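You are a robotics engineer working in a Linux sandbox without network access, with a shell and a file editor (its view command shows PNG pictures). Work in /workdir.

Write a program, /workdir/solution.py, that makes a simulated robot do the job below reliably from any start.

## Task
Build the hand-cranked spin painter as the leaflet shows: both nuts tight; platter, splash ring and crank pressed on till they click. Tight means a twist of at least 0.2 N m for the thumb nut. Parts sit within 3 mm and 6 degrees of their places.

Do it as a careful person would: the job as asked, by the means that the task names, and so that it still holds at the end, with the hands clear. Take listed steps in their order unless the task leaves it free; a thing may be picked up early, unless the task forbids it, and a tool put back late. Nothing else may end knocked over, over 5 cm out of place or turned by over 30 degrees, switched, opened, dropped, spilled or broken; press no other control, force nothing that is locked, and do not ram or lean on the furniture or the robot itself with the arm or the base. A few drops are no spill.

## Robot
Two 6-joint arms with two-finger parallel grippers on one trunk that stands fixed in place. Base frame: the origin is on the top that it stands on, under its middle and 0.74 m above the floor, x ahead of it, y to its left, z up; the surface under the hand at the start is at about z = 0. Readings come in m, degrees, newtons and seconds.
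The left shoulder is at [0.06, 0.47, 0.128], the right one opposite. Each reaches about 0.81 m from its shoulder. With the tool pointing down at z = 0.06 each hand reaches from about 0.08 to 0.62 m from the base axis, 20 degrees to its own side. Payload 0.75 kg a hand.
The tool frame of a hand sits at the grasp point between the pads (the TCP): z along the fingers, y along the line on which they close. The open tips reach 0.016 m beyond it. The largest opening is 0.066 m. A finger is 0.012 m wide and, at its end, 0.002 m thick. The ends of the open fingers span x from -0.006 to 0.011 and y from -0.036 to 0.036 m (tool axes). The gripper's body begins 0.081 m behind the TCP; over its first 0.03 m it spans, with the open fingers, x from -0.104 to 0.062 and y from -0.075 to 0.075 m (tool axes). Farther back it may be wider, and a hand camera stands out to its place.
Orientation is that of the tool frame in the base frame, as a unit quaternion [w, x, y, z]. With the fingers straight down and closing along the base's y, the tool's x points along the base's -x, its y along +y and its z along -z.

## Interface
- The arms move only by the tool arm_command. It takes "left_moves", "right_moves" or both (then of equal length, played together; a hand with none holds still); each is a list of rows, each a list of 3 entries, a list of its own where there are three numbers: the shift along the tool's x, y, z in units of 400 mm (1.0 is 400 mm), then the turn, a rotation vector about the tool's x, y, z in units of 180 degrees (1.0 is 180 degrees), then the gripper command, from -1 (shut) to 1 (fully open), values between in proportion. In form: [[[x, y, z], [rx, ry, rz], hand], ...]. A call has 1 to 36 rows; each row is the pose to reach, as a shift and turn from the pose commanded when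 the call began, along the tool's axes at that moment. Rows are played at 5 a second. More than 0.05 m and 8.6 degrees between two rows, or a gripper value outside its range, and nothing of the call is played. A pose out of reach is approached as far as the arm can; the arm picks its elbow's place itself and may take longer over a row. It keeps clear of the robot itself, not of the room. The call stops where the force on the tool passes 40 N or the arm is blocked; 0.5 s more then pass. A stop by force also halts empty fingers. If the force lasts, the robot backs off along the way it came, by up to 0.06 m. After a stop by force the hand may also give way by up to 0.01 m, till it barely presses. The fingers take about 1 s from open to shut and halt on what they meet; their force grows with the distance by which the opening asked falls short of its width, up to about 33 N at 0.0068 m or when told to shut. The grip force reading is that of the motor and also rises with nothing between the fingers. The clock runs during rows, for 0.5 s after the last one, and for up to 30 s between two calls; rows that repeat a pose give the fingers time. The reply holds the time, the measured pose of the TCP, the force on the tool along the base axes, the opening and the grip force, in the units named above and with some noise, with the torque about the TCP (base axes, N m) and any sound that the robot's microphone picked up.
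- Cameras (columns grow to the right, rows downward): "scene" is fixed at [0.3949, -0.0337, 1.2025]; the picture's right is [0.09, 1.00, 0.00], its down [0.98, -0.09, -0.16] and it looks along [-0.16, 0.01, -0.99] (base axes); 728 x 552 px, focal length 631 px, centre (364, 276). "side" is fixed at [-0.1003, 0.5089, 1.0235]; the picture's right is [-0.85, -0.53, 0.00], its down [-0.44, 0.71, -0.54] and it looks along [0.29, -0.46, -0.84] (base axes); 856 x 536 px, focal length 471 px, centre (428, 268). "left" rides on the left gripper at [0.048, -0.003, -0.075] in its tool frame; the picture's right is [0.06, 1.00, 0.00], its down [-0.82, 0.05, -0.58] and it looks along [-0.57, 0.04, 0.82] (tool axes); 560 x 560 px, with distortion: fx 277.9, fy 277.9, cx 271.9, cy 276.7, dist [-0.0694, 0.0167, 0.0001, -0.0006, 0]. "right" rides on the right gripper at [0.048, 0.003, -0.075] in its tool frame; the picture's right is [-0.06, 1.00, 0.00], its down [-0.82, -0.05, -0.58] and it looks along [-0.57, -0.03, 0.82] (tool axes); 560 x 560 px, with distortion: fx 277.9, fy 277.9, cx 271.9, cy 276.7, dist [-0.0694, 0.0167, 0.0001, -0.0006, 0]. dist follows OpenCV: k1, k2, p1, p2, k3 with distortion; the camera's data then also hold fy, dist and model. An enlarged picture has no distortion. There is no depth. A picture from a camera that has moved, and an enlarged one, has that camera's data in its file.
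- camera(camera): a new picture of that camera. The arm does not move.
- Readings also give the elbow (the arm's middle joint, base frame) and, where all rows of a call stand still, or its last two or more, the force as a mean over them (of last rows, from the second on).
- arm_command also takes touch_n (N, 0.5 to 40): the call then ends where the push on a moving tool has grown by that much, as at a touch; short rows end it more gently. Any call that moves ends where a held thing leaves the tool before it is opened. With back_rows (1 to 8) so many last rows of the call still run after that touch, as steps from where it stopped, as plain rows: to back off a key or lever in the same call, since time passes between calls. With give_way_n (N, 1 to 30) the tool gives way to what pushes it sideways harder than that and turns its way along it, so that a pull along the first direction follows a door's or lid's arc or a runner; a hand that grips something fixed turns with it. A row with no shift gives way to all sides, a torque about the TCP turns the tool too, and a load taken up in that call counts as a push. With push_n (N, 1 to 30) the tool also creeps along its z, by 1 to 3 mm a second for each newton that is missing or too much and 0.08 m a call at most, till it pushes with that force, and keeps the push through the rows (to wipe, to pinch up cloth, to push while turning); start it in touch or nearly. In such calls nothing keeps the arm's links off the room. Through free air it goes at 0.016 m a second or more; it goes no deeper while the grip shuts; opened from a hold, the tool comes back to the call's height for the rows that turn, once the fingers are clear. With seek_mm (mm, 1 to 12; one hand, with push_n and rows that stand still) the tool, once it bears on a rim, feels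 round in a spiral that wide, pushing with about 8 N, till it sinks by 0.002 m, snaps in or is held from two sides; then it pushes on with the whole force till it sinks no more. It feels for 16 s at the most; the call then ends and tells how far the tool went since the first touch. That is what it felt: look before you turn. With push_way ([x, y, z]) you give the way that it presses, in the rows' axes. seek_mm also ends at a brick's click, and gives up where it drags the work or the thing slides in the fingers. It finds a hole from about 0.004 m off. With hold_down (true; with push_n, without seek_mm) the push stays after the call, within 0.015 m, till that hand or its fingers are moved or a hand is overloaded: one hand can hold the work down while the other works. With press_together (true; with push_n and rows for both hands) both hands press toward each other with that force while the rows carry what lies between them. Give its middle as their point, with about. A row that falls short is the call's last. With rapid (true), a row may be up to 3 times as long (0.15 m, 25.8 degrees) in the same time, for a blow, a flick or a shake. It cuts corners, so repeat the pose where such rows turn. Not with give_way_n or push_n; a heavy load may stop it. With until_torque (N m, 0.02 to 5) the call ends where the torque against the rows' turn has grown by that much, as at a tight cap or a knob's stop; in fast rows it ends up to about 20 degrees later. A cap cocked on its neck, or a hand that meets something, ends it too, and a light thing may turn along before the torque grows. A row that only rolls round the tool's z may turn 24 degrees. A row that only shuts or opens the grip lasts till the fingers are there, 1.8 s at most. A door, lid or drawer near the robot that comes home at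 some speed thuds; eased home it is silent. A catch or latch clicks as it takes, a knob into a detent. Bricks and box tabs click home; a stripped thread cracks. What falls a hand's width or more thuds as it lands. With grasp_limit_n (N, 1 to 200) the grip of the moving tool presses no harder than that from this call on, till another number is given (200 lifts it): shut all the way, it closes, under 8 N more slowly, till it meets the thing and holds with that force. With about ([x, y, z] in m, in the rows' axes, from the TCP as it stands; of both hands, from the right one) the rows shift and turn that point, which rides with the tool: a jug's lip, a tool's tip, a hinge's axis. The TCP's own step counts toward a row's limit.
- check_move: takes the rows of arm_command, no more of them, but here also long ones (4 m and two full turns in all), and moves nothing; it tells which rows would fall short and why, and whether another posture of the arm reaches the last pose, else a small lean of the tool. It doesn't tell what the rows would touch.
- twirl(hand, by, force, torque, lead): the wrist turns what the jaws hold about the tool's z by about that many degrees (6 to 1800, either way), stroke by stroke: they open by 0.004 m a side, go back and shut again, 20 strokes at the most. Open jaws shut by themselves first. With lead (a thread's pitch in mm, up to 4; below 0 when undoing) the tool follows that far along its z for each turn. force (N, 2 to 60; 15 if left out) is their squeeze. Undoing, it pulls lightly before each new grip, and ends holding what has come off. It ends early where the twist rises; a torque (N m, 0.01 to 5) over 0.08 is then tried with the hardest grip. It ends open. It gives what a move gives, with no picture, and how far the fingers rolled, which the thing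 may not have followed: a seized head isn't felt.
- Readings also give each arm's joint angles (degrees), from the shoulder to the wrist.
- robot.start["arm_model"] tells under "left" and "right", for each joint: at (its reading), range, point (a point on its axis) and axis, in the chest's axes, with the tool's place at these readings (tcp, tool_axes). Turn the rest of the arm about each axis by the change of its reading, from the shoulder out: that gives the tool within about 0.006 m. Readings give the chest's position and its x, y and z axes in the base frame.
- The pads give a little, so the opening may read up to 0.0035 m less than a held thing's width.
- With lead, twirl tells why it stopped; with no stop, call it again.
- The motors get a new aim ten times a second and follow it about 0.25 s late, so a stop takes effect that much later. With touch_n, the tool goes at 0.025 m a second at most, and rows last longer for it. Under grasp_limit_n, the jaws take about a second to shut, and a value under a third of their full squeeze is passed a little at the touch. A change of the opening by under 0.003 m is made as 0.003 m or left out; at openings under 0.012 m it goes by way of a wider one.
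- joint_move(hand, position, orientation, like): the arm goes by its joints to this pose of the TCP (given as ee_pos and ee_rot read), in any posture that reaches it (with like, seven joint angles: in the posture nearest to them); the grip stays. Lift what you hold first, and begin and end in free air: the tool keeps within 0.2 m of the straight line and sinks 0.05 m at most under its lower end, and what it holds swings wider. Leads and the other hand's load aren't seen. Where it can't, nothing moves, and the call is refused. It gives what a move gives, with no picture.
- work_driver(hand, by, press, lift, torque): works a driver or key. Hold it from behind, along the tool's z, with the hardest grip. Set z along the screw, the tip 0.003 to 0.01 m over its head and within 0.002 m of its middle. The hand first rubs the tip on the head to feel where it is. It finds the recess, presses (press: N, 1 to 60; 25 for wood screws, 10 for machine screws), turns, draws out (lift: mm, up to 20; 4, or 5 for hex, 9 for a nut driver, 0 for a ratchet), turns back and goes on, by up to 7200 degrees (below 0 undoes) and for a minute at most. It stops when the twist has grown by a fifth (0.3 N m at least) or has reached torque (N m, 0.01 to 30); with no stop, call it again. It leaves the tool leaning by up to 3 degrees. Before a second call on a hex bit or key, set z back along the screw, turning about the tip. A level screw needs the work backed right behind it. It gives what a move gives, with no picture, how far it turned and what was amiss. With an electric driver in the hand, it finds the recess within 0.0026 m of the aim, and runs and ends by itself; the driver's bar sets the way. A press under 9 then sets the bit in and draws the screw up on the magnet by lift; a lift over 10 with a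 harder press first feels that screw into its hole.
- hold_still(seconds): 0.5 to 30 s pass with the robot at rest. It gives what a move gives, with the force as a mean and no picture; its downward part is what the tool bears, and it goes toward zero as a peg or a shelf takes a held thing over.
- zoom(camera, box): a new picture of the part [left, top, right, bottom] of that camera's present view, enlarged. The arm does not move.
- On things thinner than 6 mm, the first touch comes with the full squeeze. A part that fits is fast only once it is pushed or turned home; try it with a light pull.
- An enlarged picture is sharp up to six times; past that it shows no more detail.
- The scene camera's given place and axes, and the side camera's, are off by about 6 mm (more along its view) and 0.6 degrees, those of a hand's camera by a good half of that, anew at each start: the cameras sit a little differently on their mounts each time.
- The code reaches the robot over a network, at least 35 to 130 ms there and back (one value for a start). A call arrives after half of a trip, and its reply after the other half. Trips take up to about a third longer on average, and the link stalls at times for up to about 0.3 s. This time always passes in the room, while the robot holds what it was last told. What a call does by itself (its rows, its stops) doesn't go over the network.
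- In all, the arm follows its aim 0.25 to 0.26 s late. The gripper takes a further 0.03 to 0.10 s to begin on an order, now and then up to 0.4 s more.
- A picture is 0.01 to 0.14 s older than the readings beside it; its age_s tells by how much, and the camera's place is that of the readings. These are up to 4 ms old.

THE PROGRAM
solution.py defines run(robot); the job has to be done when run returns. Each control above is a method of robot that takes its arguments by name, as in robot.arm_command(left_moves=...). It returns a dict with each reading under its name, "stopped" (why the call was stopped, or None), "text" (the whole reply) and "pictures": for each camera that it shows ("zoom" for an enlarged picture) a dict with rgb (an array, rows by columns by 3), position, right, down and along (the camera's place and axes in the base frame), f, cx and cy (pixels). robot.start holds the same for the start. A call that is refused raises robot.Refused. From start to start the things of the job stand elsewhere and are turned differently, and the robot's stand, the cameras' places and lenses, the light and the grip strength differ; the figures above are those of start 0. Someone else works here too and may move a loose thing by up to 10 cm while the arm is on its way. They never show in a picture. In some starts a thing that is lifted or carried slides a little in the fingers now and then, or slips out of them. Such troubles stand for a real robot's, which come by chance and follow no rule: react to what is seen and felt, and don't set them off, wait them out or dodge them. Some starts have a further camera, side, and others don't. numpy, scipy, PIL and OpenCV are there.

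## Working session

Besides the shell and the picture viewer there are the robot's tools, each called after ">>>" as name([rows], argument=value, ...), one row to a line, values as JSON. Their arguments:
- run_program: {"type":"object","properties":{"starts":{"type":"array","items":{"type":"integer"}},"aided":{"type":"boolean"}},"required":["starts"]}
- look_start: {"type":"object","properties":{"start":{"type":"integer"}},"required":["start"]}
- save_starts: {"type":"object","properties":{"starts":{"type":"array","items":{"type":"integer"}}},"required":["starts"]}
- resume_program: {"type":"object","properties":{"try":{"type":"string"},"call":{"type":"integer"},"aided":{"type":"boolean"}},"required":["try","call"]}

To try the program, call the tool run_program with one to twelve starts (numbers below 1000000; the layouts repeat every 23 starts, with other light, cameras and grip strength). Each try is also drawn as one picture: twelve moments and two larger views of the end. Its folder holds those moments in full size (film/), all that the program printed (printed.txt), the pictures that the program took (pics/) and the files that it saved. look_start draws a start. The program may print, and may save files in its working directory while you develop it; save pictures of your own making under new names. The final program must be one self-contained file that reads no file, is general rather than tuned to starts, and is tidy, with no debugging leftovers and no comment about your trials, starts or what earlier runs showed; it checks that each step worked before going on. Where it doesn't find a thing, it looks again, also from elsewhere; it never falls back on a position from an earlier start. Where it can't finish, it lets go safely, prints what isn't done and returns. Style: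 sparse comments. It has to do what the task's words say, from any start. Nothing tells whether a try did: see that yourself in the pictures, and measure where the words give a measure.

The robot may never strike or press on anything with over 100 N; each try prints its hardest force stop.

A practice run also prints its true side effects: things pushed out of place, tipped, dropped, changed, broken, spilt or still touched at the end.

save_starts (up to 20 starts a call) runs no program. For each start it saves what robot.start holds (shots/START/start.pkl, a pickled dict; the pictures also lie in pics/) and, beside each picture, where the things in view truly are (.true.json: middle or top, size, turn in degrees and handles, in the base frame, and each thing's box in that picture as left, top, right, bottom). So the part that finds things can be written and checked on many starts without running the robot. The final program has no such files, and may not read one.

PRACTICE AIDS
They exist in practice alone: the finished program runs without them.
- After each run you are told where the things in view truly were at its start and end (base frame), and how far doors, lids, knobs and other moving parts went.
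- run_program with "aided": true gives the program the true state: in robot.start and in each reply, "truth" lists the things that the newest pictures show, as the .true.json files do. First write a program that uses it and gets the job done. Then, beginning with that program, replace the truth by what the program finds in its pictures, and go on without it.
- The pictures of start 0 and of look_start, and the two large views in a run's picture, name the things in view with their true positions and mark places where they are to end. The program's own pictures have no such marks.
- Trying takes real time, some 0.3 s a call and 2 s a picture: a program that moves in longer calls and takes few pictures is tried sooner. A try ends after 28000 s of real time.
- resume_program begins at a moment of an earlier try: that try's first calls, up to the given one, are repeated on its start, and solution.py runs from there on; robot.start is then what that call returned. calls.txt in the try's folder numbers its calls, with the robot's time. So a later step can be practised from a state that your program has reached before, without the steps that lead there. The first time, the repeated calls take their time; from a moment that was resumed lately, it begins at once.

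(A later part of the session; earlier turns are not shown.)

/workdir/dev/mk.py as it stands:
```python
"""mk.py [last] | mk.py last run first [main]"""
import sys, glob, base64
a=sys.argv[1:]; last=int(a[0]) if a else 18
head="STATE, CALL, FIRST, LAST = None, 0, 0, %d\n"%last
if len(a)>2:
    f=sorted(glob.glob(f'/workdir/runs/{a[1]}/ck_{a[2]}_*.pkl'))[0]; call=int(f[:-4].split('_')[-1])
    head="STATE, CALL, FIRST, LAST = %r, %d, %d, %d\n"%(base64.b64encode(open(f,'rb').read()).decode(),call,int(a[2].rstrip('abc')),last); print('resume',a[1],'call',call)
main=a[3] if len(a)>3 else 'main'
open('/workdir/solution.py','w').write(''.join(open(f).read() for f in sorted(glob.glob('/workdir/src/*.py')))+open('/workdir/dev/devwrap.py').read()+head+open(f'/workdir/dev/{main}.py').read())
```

```bash
cd /workdir; cat src/g_room.py src/h_survey.py
```

```text
# ---------------------------------------------------------------- room and routes

class Part:
    def __init__(self, kind, T, score=1.0):
        self.kind, self.T, self.score, self.fitted = kind, T, score, False

    @property
    def solids(self):
        return placed(self.kind.solids, self.T)

    @property
    def footprint(self):
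        return footprint(apply(self.T, self.kind.hull))


def footprint(points):
    return cv2.convexHull((points[:, :2] / MM).astype(np.float32))


def overlap(a, b):
    return cv2.intersectConvexConvex(a, b)[0] / min(cv2.contourArea(a), cv2.contourArea(b))


class Room:
    """What stands on the table, and ways for an arm to get past it."""

    SHEET = np.mgrid[0:1, -0.21:0.211:0.015, 0:0.31:0.015].reshape(3, -1).T
    TENT = np.r_[apply(turn(1, 30 * DEG), SHEET), apply(shift(0.305) @ turn(1, -30 * DEG), SHEET)]
    CRUISE = 0.085

    def __init__(self, arms):
        self.parts, self.leaflet, self.spread = [], None, [0.0]
        self.barred, self.shunned = [], []
        feet = [shift(*arm.shoulder[:2]) for arm in arms]
        self.feet = [[Round(50, 0, 70)], *([Round(118, 0, 15).moved(T)] for T in feet)]
        self.body = hull([*sum(self.feet, []), Round(25, 70, 300), *(Round(70, 15, 110).moved(T) for T in feet)])

    def solids(self, *skip):
        return [solid for part in self.parts if part not in skip for solid in part.solids]

    def taken(self):
        """Footprints of the robot and the leaflet."""
        return [footprint(hull(foot)) for foot in self.feet] + [footprint(apply(self.leaflet, self.TENT))]

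    def obstacles(self, *skip):
        """Points, each with the distance to keep from it."""
        groups = [(self.body, 5 * MM)] + [(apply(part.T, part.kind.hull), 0) for part in self.parts if part not in skip]
        if self.leaflet is not None:
            groups.append((apply(self.leaflet, self.TENT), 14 * MM))
        return np.concatenate([np.c_[points, np.full(len(points), pad)] for points, pad in groups])

    def clearance(self, arm, q, width, obstacles, load=()):
        """The least room, up to 3 cm, round arm, hand and load; the table is not counted."""
        shoulder, elbow, _, tool = arm.stand() @ np.array(arm.chain(q + arm.bias(q)))
        hand = placed([*HAND, *fingers(width), *load], tool)
        near = obstacles[norm(obstacles[:, :3] - tool[:3, 3]) < 0.26]
        high = obstacles[obstacles[:, 2] > 0.15]
        gaps = [(solid.distance(near[:, :3]) - near[:, 3]).min(initial=0.03) for solid in hand]
        gaps.append((FOREARM.moved(elbow).distance(high[:, :3]) - high[:, 3]).min(initial=0.03))
        # Walls may stand close beyond the shoulder, the outermost part and the leaflet.
        side, corners = np.sign(arm.shoulder[1]), hull(hand[:len(HAND)])
        outermost = max(side * arm.shoulder[1] - 0.02, *(side * y for y in self.spread))
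        walls = [outermost + 0.11 - (side * corners[:, 1]).max(),
                 max(0.112, outermost + 0.13 - side * arm.shoulder[1])
                 - (side * (apply(shoulder, UPPER_ARM.hull) - arm.shoulder)[:, 1]).max()]
        if self.leaflet is not None:
            walls.append(self.leaflet[0, 3] + 0.25 - corners[:, 0].max())
        return min(*gaps, max(min(walls), 4 * min(walls)), corners[:, 2].min() - 0.01)

    @staticmethod
    def via(arm, q, height, radius):
        """Joints for the tool raised to a height and, as asked or as needed, drawn in towards the shoulder."""
        T = arm.tool(q)
        T[2, 3] = max(T[2, 3], height)
        out = (T[:3, 3] - arm.shoulder) * (1, 1, 0)
        pulls = (norm(out) - radius if radius else 0) + np.arange(0, 0.3, 0.01)
        options = arm.joints(np.array([shift(*-pull * unit(out)) for pull in pulls]) @ T)
        return options[np.isfinite(options[:, 0]).argmax()]

    def route(self, arm, goal, width, load=()):
        """Waypoints from where the arm is to some joints."""
        obstacles, ends = self.obstacles(), np.array([arm.q, goal])
        tools = arm.tool(ends)
        tips = tools[:, :3, 3]
        at_ends = np.array([self.clearance(arm, q, width, obstacles, load) for q in ends])
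        hang = max(T[2, 3] - hull(placed([*fingers(width), *load], T))[:, 2].min() for T in tools)
        heights = self.CRUISE + hang + np.array([0, 0.035, 0.07, 0.11, 0.16])
        options = [[goal]] if norm(tips[0, :2] - tips[1, :2]) < 0.05 else []
        for steep, radius, height in itertools.product((1, 0.3, 0), (None, 0.45, 0.33), heights):
            over = [self.via(arm, q, z + steep * (height - z), None) for q, z in zip(ends, tips[:, 2])]
            options.append([over[0], *(self.via(arm, q, height, radius) for q in ends), over[1], goal])
        best = (-4 * MM, None)
        for waypoints in filter(reachable, options):
            spare = np.inf
            for q in arm.rows(waypoints, arm.q, 0.02):
                away = norm(arm.tool(q)[:3, 3] - tips)
                wanted = min(18 * MM, *(at_ends - 2 * MM + 0.15 * away))
                spare = min(spare, self.clearance(arm, q, width, obstacles, load) - wanted)
                if spare <= best[0]:
                    break
            if spare > best[0]:
                best = spare, waypoints
            if spare >= 0:
                break
        if best[1] is None:
            raise Failed("there is no clear way for the arm")
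        return best[1]


Stance = collections.namedtuple("Stance", "cost tool hover")
Plan = collections.namedtuple("Plan", "cost part goal seat arm grip pick place")
HOVER = 0.022


def stances(arm, T, period, G, rise, lean):
    """The ways to have the tool at G on a part at T, cheapest first, with the joints that hover over each."""
    tools = T @ turn(2, np.arange(0, 2 * np.pi - 1e-3, period or 15 * DEG)) @ G
    q, hover = arm.joints(tools), arm.joints(shift(z=rise) @ tools)
    leans = np.arccos(np.clip(-tools[:, 2, 2], -1, 1))
    costs = (leans / (15 * DEG)) ** 2 + ((50 - hover[:, 2] / DEG).clip(0) / 14) ** 2 + (q[:, 5] / (130 * DEG)) ** 4
    usable = np.isfinite(costs) & (hover[:, 2] > 22 * DEG) & (leans < lean) & (abs(tools[:, 2, 1]) < 0.13)
    return sorted((Stance(*s) for s in zip(costs[usable], tools[usable], hover[usable])), key=lambda s: s.cost)


def best_stance(room, arm, options, width, obstacles, bound):
    best = Stance(bound, None, None)
    for stance in options:
        if stance.cost >= best.cost:
            break
        gap = min(room.clearance(arm, q, width, obstacles) for q in (arm.joints(stance.tool), stance.hover))
        cost = stance.cost + (max(0.0, 10 * MM - gap) / (5 * MM)) ** 2
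        if gap > 1.5 * MM and cost < best.cost and hull(placed(fingers(width)[::2], stance.tool))[:, 2].min() > -2.5 * MM:
            best = stance._replace(cost=cost)
    return best if best.tool is not None else None


def pick_rise(kind, T, G):
    """How far over its grip the hand waits and looks."""
    return HOVER + max(0.0, apply(T, kind.hull)[:, 2].max() - (T @ G @ PINCH)[2, 3])


def plan_carry(room, arms, part, start, goal, seat=None, bound=40.0):
    """The cheapest arm, grip and stances for carrying a part to its seat or to another pose, or None."""
    kind, obstacles, choices, best = part.kind, room.obstacles(part), [], None
    period, depth, lean = (seat.period, seat.depth, seat.lean) if seat else (kind.period, 0.0, 62 * DEG)
    for arm, grip in itertools.product(arms, GRIPS[kind][:1] if seat else GRIPS[kind]):
        for G in grip.tools():
            picks = [s for s in stances(arm, start, kind.period, G, pick_rise(kind, start, G), 62 * DEG)
                     if not any(norm(difference(s.tool, T) * (10, 10, 10, 1, 1, 1)) < 0.3 for T in room.barred)]
            places = stances(arm, goal, period, G, depth + HOVER, lean) if picks else None
            if places:
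                choices.append((picks[0].cost + places[0].cost, arm, grip, picks, places))
    for least, arm, grip, picks, places in sorted(choices, key=lambda choice: choice[0]):
        if least >= bound:
            break
        pick = best_stance(room, arm, picks, grip.opening, obstacles, bound - places[0].cost)
        place = pick and best_stance(room, arm, places, grip.opening, obstacles, bound - pick.cost)
        if place:
            bound = pick.cost + place.cost
            best = Plan(bound, part, goal, seat, arm, grip, pick, place)
    return best


def free_spots(room, arms, part):
    """Some places on the table with room for a part, in easy reach of one arm or of both."""
    spots = np.mgrid[0.08:room.leaflet[0, 3]:0.015, -0.33:0.331:0.015].reshape(2, -1).T
    outlines = room.taken() + [other.footprint for other in room.parts if other is not part]
    gaps = np.array([min(-cv2.pointPolygonTest(outline, tuple(spot / MM), True) for outline in outlines)
                     for spot in spots]) * MM - part.kind.radius
    spots, crowded = spots[gaps > 0.015], ((0.05 - gaps[gaps > 0.015]).clip(0) / 0.02) ** 2
    reach = np.array([((norm(spots - arm.shoulder[:2]) - 0.38) / 0.1) ** 2 for arm in arms])
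    chosen = []
    for costs in (*reach, reach.sum(0)):
        few = []
        for spot in spots[np.argsort(costs + crowded)]:
            if len(few) < 3 and all(norm(spot - other) > 0.06 for other in few + room.shunned):
                few.append(spot)
        chosen += few
    return chosen


def plan_relay(room, arms, part, goal, seat, bound):
    """A first carry to a free spot, from which a second one gets the part to its seat; or None."""
    best = None
    yaws = np.arange(0, 360, 45) * DEG if part.kind.period > np.pi else [yaw_of(goal)]
    for spot, yaw in itertools.product(free_spots(room, arms, part), yaws):
        T = flat(*spot, 0.0, yaw)
        second = plan_carry(room, arms, part, T, goal, seat, bound)
        first = second and plan_carry(room, arms, part, part.T, T, None, bound - second.cost)
        if first:
            best = first._replace(cost=first.cost + second.cost)
            bound = best.cost - 0.5
    return best


# ---------------------------------------------------------------- surveying the table

class Survey:
    """Calibrates the arms and keeps track of where the parts are."""

    # Hand poses for the left arm: place, yaw, pitch and roll. The right arm mirrors them.
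    HIGH_VIEWS = [(0.30, 0.30, 0.18, 30, 0, 0), (0.30, 0.28, 0.17, 120, -10, 0), (0.22, 0.12, 0.2, 40, -20, 0)]
    LOW_VIEWS = [(0.19, 0.17, 0.14, 150, 0, 15), (0.16, 0.07, 0.14, 60, 20, 0), (0.18, 0.0, 0.135, 0, -10, -12),
                 (0.28, 0.02, 0.14, 100, 0, 0), (0.32, 0.25, 0.14, -50, 5, 10)]

    def __init__(self, robot):
        self.robot = robot
        self.arms = {side: Arm(robot, side) for side in ("left", "right")}
        self.fixed = {camera: Picture(data, camera) for camera, data in robot.start["pictures"].items()
                      if camera not in self.arms}
        self.calibration = Calibration(self.arms, self.fixed)
        self.room = Room(self.arms.values())
        self.tones, self.active = {}, None

    def go(self, arm, goal, width=None, load=()):
        if not reachable(goal):
            raise Failed("a pose is out of reach")
        if self.active not in (None, arm):
            self.park()
        self.active = arm
        grip = None if width is None else arm.opening(width)
        reply = arm.travel(self.room.route(arm, goal, max(arm.width, width or 0), load), grip)
        if reply["stopped"] or norm(arm.tool()[:3, 3] - arm.tool(goal)[:3, 3]) > 0.025:
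            raise Failed("the arm did not get where it was sent")

    @staticmethod
    def parked(arm):
        return arm.joints(tool_pose((0.36, 0.88 * arm.shoulder[1], 0.24), 0))

    def park(self):
        if self.active:
            self.go(self.active, self.parked(self.active), Arm.OPEN)
            self.active = None

    def fixed_view(self, camera, box=None):
        if box is None:
            data = self.robot.camera(camera=camera)["pictures"][camera]
        else:
            data = self.robot.zoom(camera=camera, box=[int(b) for b in box])["pictures"]["zoom"]
        picture = Picture(data, camera)
        picture.T, picture.table = self.calibration.pose(picture), self.tones.get(camera)
        picture.masks = placed([solid for arm in self.arms.values() for solid in arm.solids()], inv(picture.T))
        return picture

    def overview(self):
        """Whole and enlarged views of the work area from the fixed cameras."""
        pictures = [self.fixed_view(camera) for camera in self.fixed]
        area = np.mgrid[-0.05:0.66:0.03, -0.62:0.56:0.03, 0:1].reshape(3, -1).T
        for whole in list(pictures):
            uv = whole.project(area)
            uv = uv[whole.inside(uv)]
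            low, size = uv.min(0), np.ptp(uv, axis=0)
            count = 3 if whole.source == "scene" else 2
            for corner in itertools.product(np.linspace(0, 1 - 1.2 / count, count), repeat=2):
                tile = low + size * corner, low + size * np.add(corner, 1.2 / count)
                if np.all((uv > tile[0]) & (uv < tile[1]), 1).mean() > 0.04:
                    pictures.append(self.fixed_view(whole.source, np.concatenate(tile)))
        return pictures

    def hand_view(self, arm, target=None, radius=0.0):
        """A picture from the hand's camera, enlarged to this radius round a target."""
        box = None
        if target is not None:
            whole = arm.lens
            whole.T = arm.camera()
            half = np.clip(whole.f * radius / norm(target - whole.eye), whole.size[0] / 12, whole.size[0] / 2)
            middle = np.clip(whole.project(target), half, whole.size - half)
            box = *(middle - half), *(middle + half)
        picture = arm.look(box)
        picture.table = self.tones.get(arm.side)
        return picture

    def tour(self, arm, views):
        side, pictures = np.sign(arm.shoulder[1]), []
        for x, y, z, yaw, pitch, roll in views:
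            T = tool_pose((x, side * y, z), -side * yaw * DEG, pitch * DEG) @ turn(0, side * roll * DEG)
            q = arm.joints(T)
            if reachable(q) and self.room.clearance(arm, q, Arm.OPEN, self.room.obstacles()) > 0.02:
                with contextlib.suppress(Failed):
                    self.go(arm, q, Arm.OPEN)
                    arm.play([arm.aim])
                    pictures.append(self.hand_view(arm))
        return pictures

    def calibrate(self, pictures):
        for picture in pictures:
            self.calibration.add(picture)
        agreed = self.calibration.solve()
        for picture in pictures:
            picture.T = self.calibration.pose(picture)
        return agreed

    def set_tones(self, pictures):
        for source in {picture.source for picture in pictures} - set(self.tones):
            self.tones[source] = np.median([table_tone(picture) for picture in pictures if picture.source == source
                                            and picture.f < 1.2 * min(p.f for p in pictures if p.source == source)], 0)
        for picture in pictures:
            picture.table = self.tones[picture.source]

    def prepare(self):
        for arm in self.arms.values():
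            arm.travel([self.parked(arm)], 1.0)
        pictures = self.overview()
        self.set_tones(pictures)
        self.calibrate(pictures)
        self.room.leaflet = find_leaflet(pictures[:len(self.fixed)])
        for arm, views in itertools.product(self.arms.values(), (self.HIGH_VIEWS, self.LOW_VIEWS)):
            toured = self.tour(arm, views)
            agreed = self.calibrate(toured)
            pictures += toured
        self.park()
        if min(agreed.values()) < 4:
            raise Failed("the arms could not be calibrated")
        for picture in pictures:
            picture.T = self.calibration.pose(picture)
        self.set_tones(pictures)
        self.take_stock(pictures, [*KIT, WASHER_REST, BRIDGE_REST])
        self.search(KIT)

    def take_stock(self, pictures, kinds):
        """Adds the parts that these pictures show; where two claim one spot, the larger and surer one stays."""
        seen = [Part(*s) for s in ranked([s for picture in pictures for s in sightings(picture, kinds)]) if s[2] > 0.42]
        claims = sorted(self.room.parts + seen, key=lambda part: (not part.fitted, -part.score * part.kind.radius ** 0.2))
        rests = [part.footprint for part in claims if part.kind is WASHER_REST]
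        taken, kept = self.room.taken(), []
        for part in claims:
            outline = part.footprint
            if not part.fitted:
                if any(overlap(outline, other) > 0.6 for other in taken) or any(
                        {part.kind, other.kind} not in STACKS and overlap(outline, theirs) > 0.3 for other, theirs in kept):
                    continue
                if part.kind is WASHER and part.T[2, 3] > 0.01 and not any(overlap(outline, rest) > 0.5 for rest in rests):
                    continue
            kept.append((part, outline))
        self.room.parts = [part for part, _ in kept]
        self.room.spread += [part.T[1, 3] for part in self.room.parts if part.score > 0.75]

    def outlooks(self):
        """Pictures of the table from ever more places."""
        self.park()
        yield self.overview()
        for arm in self.arms.values():
            yield self.tour(arm, [(0.3, 0.16, 0.24, 0, 0, 0)]) + self.overview()
        for arm, bearing in itertools.product(self.arms.values(), range(-25, 120, 35)):
            ahead = np.array([np.cos(bearing * DEG), -np.sin(bearing * DEG)])
            yield self.tour(arm, [(*(abs(arm.shoulder[:2]) + out * ahead), 0.2, bearing, pitch, 0)
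                                  for out, pitch in ((0.28, -35), (0.44, -10))])

    def search(self, wanted):
        """Looks until so many parts of each kind are known with some certainty."""
        def missing():
            return [kind for kind, count in wanted.items()
                    if sum(part.kind is kind and part.score > 0.75 for part in self.room.parts) < count]

        outlooks = self.outlooks()
        while missing() and (pictures := next(outlooks, None)) is not None:
            self.take_stock(pictures, [*missing(), WASHER_REST])
```

```bash
cd /workdir; cat src/i_hands.py src/j_build.py; cat dev/lib.py dev/vf.py dev/lg.py dev/tune.py
```

```text
# ---------------------------------------------------------------- handling parts

def equivalent(kind, goal, T):
    """The pose nearest to T in which a part looks as it does at the goal."""
    D = inv(goal) @ T
    angle = np.arctan2(D[1, 0] - D[0, 1], D[0, 0] + D[1, 1])
    return goal @ turn(2, angle - wrap(angle, kind.period) if kind.period else angle)


class Handling(Survey):
    """Takes parts, carries them and lets them go."""

    def __init__(self, robot):
        super().__init__(robot)
        self.held = self.hold = self.grip = None

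    @property
    def carried(self):
        """The pose of the part in the hand."""
        return self.active.tool() @ self.hold

    def close_up(self, kind, T, margin):
        points = apply(T, kind.hull)
        middle = (points.min(0) + points.max(0)) / 2
        return self.hand_view(self.active, middle, norm(points - middle).max() + margin)

    def inspect(self, part):
        """Measures a loose part from close by; one that isn't there is forgotten."""
        kind, others = part.kind, self.room.solids(part)
        picture = self.close_up(kind, part.T, 12 * MM)
        T, score = judge(kind, part.T, picture, 8 * MM, others)
        dbg('inspect', kind.name, pose(T), '%.2f' % score)
        if score < 0.4:
            self.room.parts.remove(part)
            raise Failed(f"the {kind.name} was not where it had been seen")
        part.T, part.score = equivalent(kind, T, part.T), max(part.score, 1.0)

    def approach(self, point, at, within=0.6 * MM):
        """Lowers a frame on the tool to a point in ever shorter steps, and again if it arrives off to one side."""
        arm = self.active
        for attempt in range(3):
            if attempt:
                arm.move_by(12 * MM * UP)
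            for _ in range(14):
                height = (arm.tool() @ at)[2, 3] - point[2]
                if height < 0.8 * MM:
                    break
                arm.glide(point + max(0.0, height - np.clip(0.4 * height, 2.2 * MM, 20 * MM)) * UP, at)
                dbg('   approach', ((arm.tool() @ at)[:3, 3] - point) / MM, arm.force)
            if norm((arm.tool() @ at)[:2, 3] - point[:2]) < within:
                break

    def lower(self, point, step, force=4.0):
        """Lowers the held part to a point, or until it bears on something. Returns how far short it stayed."""
        arm, free = self.active, np.clip(self.active.force[2], -1, 2)
        for _ in range(int(abs(self.carried[2, 3] - point[2]) / step) + 5):
            height = self.carried[2, 3] - point[2]
            if height < 0.6 * MM or arm.force[2] > free + force:
                break
            arm.glide(point + max(0.0, height - step) * UP, self.hold)
            dbg('   lower', (self.carried[:3, 3] - point) / MM, arm.force)
        return self.carried[2, 3] - point[2]

    def take(self, plan):
        arm, part = plan.arm, plan.part
        kind, G = part.kind, inv(part.T) @ plan.pick.tool
        rise = pick_rise(kind, part.T, G)
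        self.go(arm, plan.pick.hover, plan.grip.opening)
        self.inspect(part)
        if norm(difference(part.T @ G, arm.tool())[3:]) > 2 * DEG:
            self.go(arm, arm.joints(shift(z=rise) @ part.T @ G))
        pinch = (part.T @ G @ PINCH)[:3, 3]
        self.approach(pinch, PINCH, 1.5 * MM)
        arm.play([arm.aim] * 3, -1.0, grasp_limit_n=plan.grip.force)
        dbg('grasp width', arm.width, plan.grip.width, arm.reply[arm.side + '_grasp_force'])
        self.room.parts.remove(part)
        self.held, self.grip, self.hold = part, plan.grip, inv(arm.tool()) @ part.T
        self.hold[1, 3] -= apply(self.hold, plan.grip.place)[1]
        arm.move_by(rise * UP)
        self.feel()

    def feel(self):
        """Measures how the part lies in the fingers."""
        arm, kind = self.active, self.held.kind
        if not -4.5 * MM < arm.width - self.grip.width < 3 * MM:
            raise Failed(f"the {kind.name} is not in the fingers")
        picture = self.close_up(kind, self.carried, 6 * MM)
        tool = arm.tool(picture.joints)
        spin = 3 * DEG * (kind.period > 0)
        pivot = tool @ self.hold @ shift(*self.grip.place)
        T, score = match(kind.solids, tool @ self.hold, picture, [2 * MM, 2 * MM, 2 * MM, 3 * DEG, 3 * DEG, spin], pivot)
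        dbg('feel', kind.name, six(difference(inv(tool) @ T, self.hold)), '%.2f' % score, 'width', arm.width)
        self.hold = inv(tool) @ T

    def carry(self, goal, tool, rise, within=1.2 * DEG):
        """Brings the held part over a pose, with the tool about as planned. Returns that pose."""
        arm, kind = self.active, self.held.kind
        for k in range(4):
            goal = equivalent(kind, goal, tool @ self.hold)
            off = difference(shift(z=rise) @ goal, self.carried)
            dbg('   carry', six(off))
            if k and norm(off[3:]) < within:
                break
            self.go(arm, arm.joints(shift(z=rise) @ goal @ inv(self.hold)), load=placed(kind.solids, self.hold))
            self.feel()
        return goal

    def release(self, T, rise):
        arm, part = self.active, self.held
        arm.play([arm.aim] * 2, arm.opening(self.grip.opening))
        part.T, self.held = T, None
        self.room.parts.append(part)
        arm.move_by(rise * UP)

    def set_down(self, plan):
        goal = self.carry(plan.goal, plan.place.tool, HOVER, 2 * DEG)
        self.approach(goal[:3, 3] + 3 * MM * UP, self.hold, 3 * MM)
        self.lower(goal[:3, 3] - MM * UP, 2.5 * MM, 2.5)
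        here = self.carried
        goal[:2, 3] = here[:2, 3]
        self.release(goal, pick_rise(self.held.kind, goal, inv(self.hold)))


# ---------------------------------------------------------------- building

class Workshop(Handling):
    def __init__(self, robot):
        super().__init__(robot)
        self.fitted = {}

    def part(self, kind):
        return max((part for part in self.room.parts if part.kind is kind), key=lambda part: (part.fitted, part.score))

    def shift_work(self, D):
        for part in self.room.parts:
            if part.fitted:
                part.T = D @ part.T

    def goal(self, seat):
        base, host = self.part(BASE), self.part(seat.host)
        T = base.T @ seat.at
        if seat.host not in (BASE, BRIDGE):
            T[:2, 3] = host.T[:2, 3]
        if seat.host is BRIDGE:
            T[:2, 3] = (host.T @ seat.at)[:2, 3]
        if seat.kind is CANVAS:
            T[:3, :3] = host.T[:3, :3]
        if seat.kind in MESHES:
            other = self.part(MESHES[seat.kind])
            phase = wrap(yaw_of(other.T) - yaw_of(base.T), other.kind.period) / other.kind.period
            T = T @ turn(2, np.pi + (0.5 - phase) * seat.kind.period)
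        return T

    def track(self, seat):
        """Measures where the work stands now, for it slides easily."""
        base, work = self.part(BASE), [part for part in self.room.parts if part.fitted]
        solids = placed([solid for part in work for solid in part.solids], inv(base.T))
        T, score = match(solids, base.T, self.hand_view(self.active), [6 * MM, 6 * MM, 0, 0, 0, 1.5 * DEG],
                         self.goal(seat), self.room.solids(*work))
        self.shift_work(T @ inv(base.T))

    def sight(self, seat):
        """Measures the pin or rim that takes this seat's part."""
        arm, base, host = self.active, self.part(BASE), self.part(seat.host)
        self.track(seat)
        if seat.kind is BRIDGE:
            return
        mouth = self.goal(seat)[:3, 3] + seat.depth * UP
        pegs = [solid for solid in host.kind.solids[seat.host in (BASE, BRIDGE):] if norm((host.T @ solid.at)[:2, 3] - mouth[:2]) < 3 * MM]
        picture = self.hand_view(arm, mouth, 20 * MM + (host.kind.radius if seat.host in (PLATTER, TUB) else 0))
        swing = min(host.kind.period / 2, 4 * DEG) if seat.host not in (BASE, BRIDGE) else 0
        T, score = match(pegs, host.T, picture, [2.5 * MM, 2.5 * MM, 0, 0, 0, swing], others=self.room.solids(host))
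        if host is base:
            self.shift_work(T @ inv(base.T))
        else:
            host.T = T
        if seat.kind in MESHES:
            other = self.part(MESHES[seat.kind])
            other.T = match(other.kind.solids, other.T, self.close_up(other.kind, other.T, 5 * MM),
                            [1 * MM, 1 * MM, 0, 0, 0, other.kind.period / 2], others=self.room.solids(other))[0]

    def insert(self, seat, goal):
        arm = self.active
        mouth = goal[:3, 3] + seat.depth * UP
        self.approach(mouth + 2 * MM * UP, self.hold)
        short = self.lower(mouth - min(5 * MM, seat.depth) * UP, 2.5 * MM)
        dbg('entered', short / MM, six(difference(self.carried, goal)))
        for radius in (1.5 * MM, 3 * MM, 4.5 * MM):
            if short < 2 * MM or seat.kind in PRESSED | {NUT}:
                break
            arm.move_by(*np.c_[circle(radius, 8), np.zeros(9)], np.zeros(3))
            short = self.carried[2, 3] - (mouth[2] - min(5 * MM, seat.depth))
            dbg('wiggled', short / MM, six(difference(self.carried, goal)), arm.force)
        if seat.kind is NUT:
            return self.screw()
        if seat.kind in PRESSED:
            return self.press(goal @ inv(self.hold), self.hold)
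        short = self.lower(goal[:3, 3] + (MM - min(0, self.grip.place[2] - 2 * MM)) * UP, 8 * MM)
        dbg('lowered', short / MM, six(difference(self.carried, goal)))

    def screw(self):
        arm = self.active
        for k in range(5):
            arm.read(self.robot.twirl(hand=arm.side, by=1800, force=15, torque=0.3, lead=1.25))
            dbg('twirled', (arm.tool() @ self.hold)[:3, 3] / MM, arm.q / DEG, arm.width, arm.force, {k: v for k, v in arm.reply.items() if not k.startswith(('left', 'right', 'chest', 'text'))})
            if arm.reply['stopped']:
                break
        arm.aim, arm.adrift = arm.q.copy(), True

    def press(self, tool, at):
        arm = self.active
        for force in (6, 10, 14, 18, 22, 26, 30, 34, 37):
            T = arm.tool()
            q = arm.joints(frame(tool[:3, :3], (T @ at)[:3, 3] - tool[:3, :3] @ at[:3, 3]))
            reply = arm.play(np.linspace(arm.aim, arm.bear(q, at, -force * UP), 4)[1:])
            dbg('   press', force, six(difference(arm.tool() @ at, tool @ at)), arm.force, [k for k in reply if not k.startswith(('left', 'right', 'chest'))])
            if reply['stopped'] or 'click' in reply['text']:
                break
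        arm.play(np.linspace(arm.aim, arm.lead(arm.q, 0), 5)[1:])
        dbg('   relieved', six(difference(arm.tool() @ at, tool @ at)), arm.force)

    def check(self, seat, part):
        kind = part.kind
        self.track(seat)
        part.T = equivalent(kind, self.goal(seat), part.T)
        picture = self.close_up(kind, part.T, 10 * MM)
        tilt = 3 * DEG * (kind.radius > 0.035)
        T, score = match(kind.solids, part.T, picture, [1 * MM, 1 * MM, 6 * MM, tilt, tilt, min(kind.period / 2, 4 * DEG)], others=self.room.solids(part))
        dbg('check', kind.name, six(difference(T, part.T)), '%.2f' % score)
        part.T = flat(*T[:2, 3], part.T[2, 3], yaw_of(T))
        part.fitted = True

    def plan(self, seat):
        """The next carry: straight to the seat, or by way of a free spot where that spares an awkward reach."""
        room, arms, goal = self.room, self.arms.values(), self.goal(seat)
        loose = sorted((part for part in room.parts if part.kind is seat.kind and not part.fitted), key=lambda part: -part.score)
        loose = loose[:KIT[seat.kind] - sum(part.fitted for part in room.parts if part.kind is seat.kind)]
        plans = [plan for part in loose if (plan := plan_carry(room, arms, part, part.T, goal, seat))]
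        best = min(plans, key=lambda plan: plan.cost, default=None)
        bound = best.cost - (25 if seat.kind in (WASHER, BRIDGE) else 4) if best else 60
        if bound > 0:
            best = next(filter(None, (plan_relay(room, arms, part, goal, seat, bound) for part in loose)), best)
        if best is None:
            raise Failed(f"no hand can bring the {seat.kind.name}")
        return best

    def fit(self, seat):
        for k in range(3):
            t = time.time()
            plan = self.plan(seat)
            part = plan.part
            dbg('plan', seat.kind.name, pose(part.T), 'direct' if plan.seat else 'relay ' + pose(plan.goal), plan.arm.side, '%.1f %.1f %.1f' % (plan.cost, plan.pick.cost, plan.place.cost), (plan.arm.joints(plan.pick.tool) / DEG).round(), (plan.arm.joints(plan.place.tool) / DEG).round(), round(time.time() - t, 1))
            if plan.seat:
                break
            self.take(plan)
            self.set_down(plan)
        self.go(plan.arm, plan.place.hover, plan.grip.opening)
        self.sight(seat)
        self.take(plan)
        goal = self.carry(self.goal(seat), plan.place.tool, seat.depth + HOVER)
        self.insert(seat, goal)
        self.release(goal, seat.depth + HOVER)
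        self.check(seat, part)
import sys, glob, json, pickle, os
from PIL import Image
for _f in sorted(glob.glob('/workdir/src/*.py')): exec(compile(open(_f).read(), _f, 'exec'))
np.set_printoptions(precision=2, suppress=True, linewidth=220)
def loadpic(f, source=None):
    d = json.load(open(f[:-4] + '.json')); d['rgb'] = np.array(Image.open(f).convert('RGB')); return d
class FakeRobot:
    def __init__(s, run):
        s.start, s.log = pickle.load(open(run + '/log.pkl', 'rb'))
        s.start['pictures'] = {f.split('_')[-1][:-4]: loadpic(f) for f in glob.glob(run + '/pics/000_*.png')}
def picfiles(run):
    return [f for f in sorted(glob.glob(run + '/pics/*.png'), key=lambda f: int(f.split('/')[-1].split('_')[0])) if not f.split('/')[-1].startswith('000_')]
from mont import mont
def unpack(d):
    p = Picture.__new__(Picture); p.__dict__.update(d); return p
def loadviews(run):
    out, arms = pickle.load(open(run + '/views.pkl', 'rb'))
    return [(n, unpack(d)) for n, d in out], arms
def replay(run, n=None):
    """pictures of a run, in order, with joints"""
    rb = FakeRobot(run); arms = {s: Arm(rb, s) for s in ('left', 'right')}; fs = iter(picfiles(run)); out = []; last = rb.start
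    for i, (name, kw, r) in enumerate(rb.log):
        if name in ('camera', 'zoom'):
            p = Picture(loadpic(next(fs)), kw['camera']); p.call = i + 1
            if p.source in arms:
                a = arms[p.source]; p.joints = a.solve(p.given @ inv(a.mount)); p.masks = placed(fingers(last[p.source + '_grip_width']), inv(a.mount))
            out.append(p)
            if n and len(out) >= n: break
        else: last = r
    return rb, arms, out
def overlay(p,solids,others=(),scale=1,col=(0,255,255),im=None):
    if im is None: im=cv2.resize(p.rgb,None,fx=scale,fy=scale,interpolation=cv2.INTER_CUBIC)
    pts,_=outline(list(solids),p,others)
    for u in p.project(pts): cv2.circle(im,tuple(np.round(((u+.5)*scale-.5)*16).astype(int)),13,col,-1,cv2.LINE_AA,4)
    return im
KINDS=[*KIT,WASHER_REST,BRIDGE_REST]
dbg=print
KN={k.name:k for k in KINDS}; KN['spinner base']=BASE
def truth_pose(t):
    return flat(t['centre'][0],t['centre'][1],t['foot_top_z'][0],t['yaw']*DEG)
def loadpics(run):
    out=[]
    for d in pickle.load(open(run+'/pics.pkl','rb')):
        p=unpack(d); p.masks=getattr(p,'masks',[]); out.append(p)
    return out
def crop(p,at,r,size=200):
    uv=p.project(np.array(at)); h=p.f*r/norm(np.array(at)-p.eye); s=size/(2*h)
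    return cv2.warpAffine(p.rgb,np.float32([[s,0,size/2-s*uv[0]],[0,s,size/2-s*uv[1]]]),(size,size),flags=cv2.INTER_CUBIC)
def label(im,t):
    im=im.copy(); cv2.putText(im,t,(2,12),0,0.42,(0,0,0),3); cv2.putText(im,t,(2,12),0,0.42,(255,255,0),1); return im
def show(run,kind,T,r=None):
    ims=[]
    for k,p in enumerate(loadpics(run)):
        if in_sight(p,T[None,:3,3].copy(),[])[0]:
            U,sc=judge(kind,T,p,0.008); pts=np.concatenate([apply(U@s.at,s.core) for s in kind.coloured])
            t=np.median(sample(p.tones,p.project(pts)),0)-p.table
            ims.append(label(crop(p,T[:3,3],r or kind.radius*1.8),'%d %.2f %.2f|%.1f %.2f %.2f'%(k,sc,colour_share(kind,U,p),t.mean(),t[0]-t[1],t[1]-t[2])))
    return ims
exec(open('/workdir/dev/devwrap.py').read().split('_pic_init')[0]); dbg=print
def picfile(run, call):
    return None
def loadfits(run):
    run='/workdir/runs/'+run
    fits=loads(open(run+'/fits.pkl','rb').read()); files=picfiles(run)
    npic=max(f['picture'].no for f in fits)
    log=pickle.load(open(run+'/log.pkl','rb'))[1]; total=sum(n in('camera','zoom') for n,_,_ in log)
    for f in fits:
        p=f['picture']
        if p.rgb is None:
            p.file=files[len(files)-total+p.no-1]; p.rgb=np.array(Image.open(p.file).convert('RGB')); p.__dict__.pop('tones',None)
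    return fits
def viewfits(run, ids, out='v/f.png', cols=3, size=500, plain=False):
    fits=loadfits(run); ims=[]
    for i in ids:
        f=fits[i]; p=f['picture']; sc=size/p.rgb.shape[1]
        im=cv2.resize(p.rgb,None,fx=sc,fy=sc,interpolation=cv2.INTER_AREA if sc<1 else cv2.INTER_CUBIC)
        if not plain: im=overlay(p,placed(f['solids'],f['out'][0]),f['others'],sc,im=im)
        ims.append(label(im,'%d %s %.2f'%(i,f['by'][0],f['out'][1])))
    mont(ims,'/workdir/'+out,min(cols,len(ims)))
def loadck(run, tag):
    return loads(open(sorted(glob.glob(f'/workdir/runs/{run}/ck_{tag}_*.pkl'))[0],'rb').read())
import sys; sys.path.insert(0,'/workdir/dev')
from lib import *
a=sys.argv[1:]
viewfits(a[0],[int(x) for x in a[1].split(',')],cols=int(a[2]) if len(a)>2 else 3,size=int(a[3]) if len(a)>3 else 500,plain=len(a)>4)
import sys,pickle,numpy as np
np.set_printoptions(precision=2, suppress=True, linewidth=220)
run,a,b=sys.argv[1],int(sys.argv[2]),int(sys.argv[3]); off=int(sys.argv[4]) if len(sys.argv)>4 else 0
st,log=pickle.load(open(f'/workdir/runs/{run}/log.pkl','rb'))
for i,(n,kw,r) in enumerate(log):
    k=i+1+off
    if a<=k<=b and n not in('zoom','camera','check_move'):
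        side=kw.get('hand') or ('left' if 'left_moves' in kw else 'right'); mv=kw.get(side+'_moves')
        print(k,n[:5],side[0],len(mv) if mv else '', np.array(mv[-1][0])*400 if mv else '', 'pos',np.array(r[side+'_ee_pos'])*1e3,'q',np.delete(r[side+'_joint angles'],2),'F',r[side+'_force'],'w %.1f'%(r[side+'_grip_width']*1e3), r['stopped'] or '')
import sys; sys.path.insert(0,'/workdir/dev')
from lib import *
def tune(make, p0, fits, steps=(0.8,0.4,0.2,0.1), rounds=2):
    Ts=[f['out'][0] for f in fits]
    def score(p, keep=False):
        sol=make(*p); tot=[]
        for i,f in enumerate(fits):
            pv=f['pivot'] if f['pivot'] is not None else shift(*Ts[i][:3,3]); sp=np.array(f['spread'],float)
            T,_=refine(sol,Ts[i],[f['picture']],pv,sp,f['others'],windows=(4,3,2))
            pts,nr=outline(placed(sol,T),f['picture'],f['others']); g,c=nearest_edges(f['picture'],f['picture'].project(pts),nr,3)
            tot.append((c*np.exp(-(g/1.2)**2)).mean())
            if keep: Ts[i]=T
        return np.mean(tot),tot
    p=list(p0); best=score(p,True)[0]; print('start',p,round(best,3))
    for st in steps:
        for _ in range(rounds):
            for k in range(len(p)):
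                for sg in (1,-1):
                    q=list(p); q[k]=round(q[k]+sg*st,2)
                    try: s=score(q)[0]
                    except Exception: continue
                    if s>best+1e-3: best,p=s,q; score(p,True); break
    print('end',p,round(best,3),np.array(score(p)[1])); return p
```

```bash
cd /workdir; python dev/mk.py; ls runs | tail -5; ls v | head -50
```

```text
019_start1
020_start1
021_start1
022_start1
023_start1
a.png
b.png
f.png
m1.png
m2.png
m3.png
q1.png
s0.png
s1.png
s2.png
z1.png
z2.png
z3.png
```

>>> run_program(starts=[1,2,4,5])

```text
start 1: the program ran to its end; ended at 817 s after 527 calls; force stops 0; side effects: spin nut0 is still touched; picture: runs/024_start1/film.png
truly, at the start (base frame, m): spinner base middle [0.304, 0.041, 0.038], turned -91.0 degrees; axle collar middle [0.163, -0.239, 0.004], turned 23.0 degrees; axle collar middle [0.256, -0.245, 0.004], turned -104.0 degrees; axle collar middle [0.105, -0.321, 0.004], turned 96.0 degrees; large gear middle [0.373, -0.226, 0.026], turned -90.0 degrees; medium gear middle [0.446, -0.415, 0.013], turned 97.0 degrees; small gear middle [0.221, -0.163, 0.03], turned 21.0 degrees; bridge plate middle [0.411, 0.012, 0.02], turned -89.0 degrees; long spacer middle [0.126, -0.062, 0.018], turned 134.0 degrees; washer middle [0.492, 0.01, 0.014], turned -86.0 degrees; long spacer middle [0.28, -0.475, 0.018], turned 134.0 degrees; washer middle [0.496, -0.041, 0.014], turned -86.0 degrees; splash tub middle [0.272, 0.311, 0.028], turned -90.0 degrees; small blank canvas middle [0.142, 0.104, 0.009], turned 60.0 degrees; thumb nut middle [0.48, 0.084, 0.007], turned -100.0 degrees; thumb nut middle [0.162, 0.036, 0.007], turned -52.0 degrees
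truly, at the end (base frame, m): spinner base middle [0.3, 0.041, 0.038], turned -90.0 degrees; axle collar middle [0.299, 0.054, 0.022], turned 22.0 degrees; axle collar middle [0.299, 0.1, 0.022], turned -79.0 degrees; axle collar middle [0.299, -0.026, 0.022], turned 81.0 degrees; large gear middle [0.3, -0.026, 0.052], turned -90.0 degrees; medium gear middle [0.3, 0.054, 0.039], turned 158.0 degrees; small gear middle [0.3, 0.1, 0.056], turned 30.0 degrees; bridge plate middle [0.299, 0.041, 0.062], turned -90.0 degrees; long spacer middle [0.299, 0.186, 0.036], turned 178.0 degrees; washer middle [0.3, 0.187, 0.062], turned -141.0 degrees; long spacer middle [0.3, -0.104, 0.036], turned -166.0 degrees; washer middle [0.3, -0.104, 0.062], turned -170.0 degrees; splash tub middle [0.272, 0.311, 0.028], turned -90.0 degrees; small blank canvas middle [0.142, 0.104, 0.009], turned 60.0 degrees; thumb nut middle [0.109, 0.028, 0.023], turned -25.0 degrees; thumb nut middle [0.299, 0.186, 0.074], turned -94.0 degrees
67, in route
    raise Failed("there is no clear way for the arm")
<run_path>.Failed: there is no clear way for the arm

start 2: the program ran to its end; ended at 215 s after 158 calls; force stops 0; side effects: none; picture: runs/024_start2/film.png
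truly, at the start (base frame, m): spinner base middle [0.297, 0.025, 0.038], turned -89.0 degrees; axle collar middle [0.209, -0.299, 0.004], turned 65.0 degrees; axle collar middle [0.235, -0.372, 0.004], turned -33.0 degrees; axle collar middle [0.51, -0.325, 0.004], turned -143.0 degrees; large gear middle [0.393, -0.219, 0.026], turned -90.0 degrees; medium gear middle [0.341, -0.34, 0.013], turned -40.0 degrees; small gear middle [0.412, -0.427, 0.03], turned -13.0 degrees; bridge plate middle [0.143, -0.071, 0.009], turned 87.0 degrees; long spacer middle [0.52, -0.242, 0.018], turned 147.0 degrees; washer middle [0.479, -0.052, 0.014], turned -103.0 degrees; long spacer middle [0.307, -0.221, 0.018], turned 155.0 degrees; washer middle [0.467, -0.103, 0.014], turned -103.0 degrees; splash tub middle [0.077, 0.198, 0.028], turned 11.0 degrees; small blank canvas middle [0.533, 0.376, 0.009], turned 131.0 degrees; thumb nut middle [0.215, 0.276, 0.007], turned -123.0 degrees; thumb nut middle [0.477, 0.051, 0.007], turned 28.0 degrees
truly, at the end (base frame, m): spinner base middle [0.297, 0.025, 0.038], turned -89.0 degrees; axle collar middle [0.209, -0.299, 0.004], turned 65.0 degrees; axle collar middle [0.235, -0.372, 0.004], turned -33.0 degrees; axle collar middle [0.51, -0.325, 0.004], turned -143.0 degrees; large gear middle [0.393, -0.219, 0.026], turned -90.0 degrees; medium gear middle [0.341, -0.34, 0.013], turned -40.0 degrees; small gear middle [0.412, -0.427, 0.03], turned -13.0 degrees; bridge plate middle [0.143, -0.071, 0.009], turned 87.0 degrees; long spacer middle [0.52, -0.242, 0.018], turned 147.0 degrees; washer middle [0.479, -0.052, 0.014], turned -103.0 degrees; long spacer middle [0.307, -0.221, 0.018], turned 155.0 degrees; washer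 middle [0.467, -0.103, 0.014], turned -103.0 degrees; splash tub middle [0.077, 0.198, 0.028], turned 11.0 degrees; small blank canvas middle [0.533, 0.376, 0.009], turned 131.0 degrees; thumb nut middle [0.215, 0.276, 0.007], turned -123.0 degrees; thumb nut middle [0.477, 0.051, 0.007], turned 28.0 degrees
n go
    raise Failed("the arm did not get where it was sent")
<run_path>.Failed: the arm did not get where it was sent

start 4: the program ran to its end; ended at 434 s after 322 calls; force stops 0; side effects: none; picture: runs/024_start4/film.png
truly, at the start (base frame, m): spinner base middle [0.274, 0.019, 0.038], turned -88.0 degrees; axle collar middle [0.198, -0.331, 0.004], turned -39.0 degrees; axle collar middle [0.176, -0.177, 0.004], turned -29.0 degrees; axle collar middle [0.133, -0.172, 0.004], turned 82.0 degrees; large gear middle [0.306, -0.239, 0.026], turned -79.0 degrees; medium gear middle [0.35, -0.475, 0.013], turned -99.0 degrees; small gear middle [0.103, -0.002, 0.03], turned -9.0 degrees; bridge plate middle [0.418, 0.014, 0.02], turned -89.0 degrees; long spacer middle [0.66, -0.281, 0.018], turned 45.0 degrees; washer middle [0.489, -0.027, 0.014], turned -97.0 degrees; long spacer middle [0.093, -0.119, 0.018], turned -71.0 degrees; washer middle [0.483, -0.079, 0.014], turned -97.0 degrees; splash tub middle [0.288, 0.306, 0.028], turned -83.0 degrees; small blank canvas middle [0.459, 0.42, 0.009], turned -21.0 degrees; thumb nut middle [0.549, 0.271, 0.007], turned 31.0 degrees; thumb nut middle [0.128, 0.058, 0.007], turned -80.0 degrees
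truly, at the end (base frame, m): spinner base middle [0.276, 0.02, 0.038], turned -88.0 degrees; axle collar middle [0.275, 0.034, 0.022], turned -37.0 degrees; axle collar middle [0.277, -0.046, 0.022], turned -27.0 degrees; axle collar middle [0.274, 0.08, 0.022], turned 74.0 degrees; large gear middle [0.277, -0.046, 0.052], turned -34.0 degrees; medium gear middle [0.275, 0.034, 0.039], turned 8.0 degrees; small gear middle [0.274, 0.08, 0.056], turned -87.0 degrees; bridge plate middle [0.418, 0.014, 0.02], turned -89.0 degrees; long spacer middle [0.66, -0.281, 0.018], turned 45.0 degrees; washer middle [0.489, -0.027, 0.014], turned -97.0 degrees; long spacer middle [0.271, 0.165, 0.036], turned -36.0 degrees; washer middle [0.483, -0.079, 0.014], turned -97.0 degrees; splash tub middle [0.288, 0.306, 0.028], turned -83.0 degrees; small blank canvas middle [0.459, 0.42, 0.009], turned -21.0 degrees; thumb nut middle [0.549, 0.271, 0.007], turned 31.0 degrees; thumb nut middle [0.128, 0.058, 0.007], turned -80.0 degrees
67, in route
    raise Failed("there is no clear way for the arm")
<run_path>.Failed: there is no clear way for the arm

start 5: the program ran to its end; ended at 1180 s after 605 calls; force stops 0; side effects: none; picture: runs/024_start5/film.png
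truly, at the start (base frame, m): spinner base middle [0.297, -0.089, 0.038], turned -89.0 degrees; axle collar middle [0.496, -0.288, 0.004], turned 1.0 degrees; axle collar middle [0.37, -0.518, 0.004], turned 38.0 degrees; axle collar middle [0.294, -0.48, 0.004], turned 55.0 degrees; large gear middle [0.573, -0.395, 0.026], turned 167.0 degrees; medium gear middle [0.433, -0.36, 0.013], turned 2.0 degrees; small gear middle [0.222, -0.383, 0.03], turned -179.0 degrees; bridge plate middle [0.425, -0.079, 0.02], turned -90.0 degrees; long spacer middle [0.315, -0.303, 0.018], turned -36.0 degrees; washer middle [0.494, -0.172, 0.014], turned -86.0 degrees; long spacer middle [0.169, -0.004, 0.018], turned 155.0 degrees; washer middle [0.498, -0.224, 0.014], turned -86.0 degrees; splash tub middle [0.274, 0.212, 0.028], turned -77.0 degrees; small blank canvas middle [0.06, 0.097, 0.009], turned 172.0 degrees; thumb nut middle [0.487, -0.013, 0.007], turned 151.0 degrees; thumb nut middle [0.384, 0.141, 0.007], turned 98.0 degrees
truly, at the end (base frame, m): spinner base middle [0.302, -0.074, 0.038], turned -86.0 degrees; axle collar middle [0.308, -0.141, 0.022], turned -110.0 degrees; axle collar middle [0.301, -0.061, 0.022], turned 123.0 degrees; axle collar middle [0.298, -0.015, 0.022], turned 121.0 degrees; large gear middle [0.308, -0.141, 0.052], turned -130.0 degrees; medium gear middle [0.301, -0.061, 0.039], turned 86.0 degrees; small gear middle [0.298, -0.015, 0.056], turned -144.0 degrees; bridge plate middle [0.303, -0.073, 0.061], turned -85.0 degrees; long spacer middle [0.314, -0.218, 0.035], turned -7.0 degrees; washer middle [0.292, 0.07, 0.062], turned -47.0 degrees; long spacer middle [0.291, 0.071, 0.036], turned -138.0 degrees; washer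 middle [0.313, -0.219, 0.062], turned -131.0 degrees; splash tub middle [0.301, -0.022, 0.097], turned -33.0 degrees; small blank canvas middle [0.06, 0.097, 0.009], turned 172.0 degrees; thumb nut middle [0.313, -0.219, 0.069], turned -170.0 degrees; thumb nut middle [0.291, 0.071, 0.074], turned -99.0 degrees
n go
    raise Failed("the arm did not get where it was sent")
<run_path>.Failed: the arm did not get where it was sent
```

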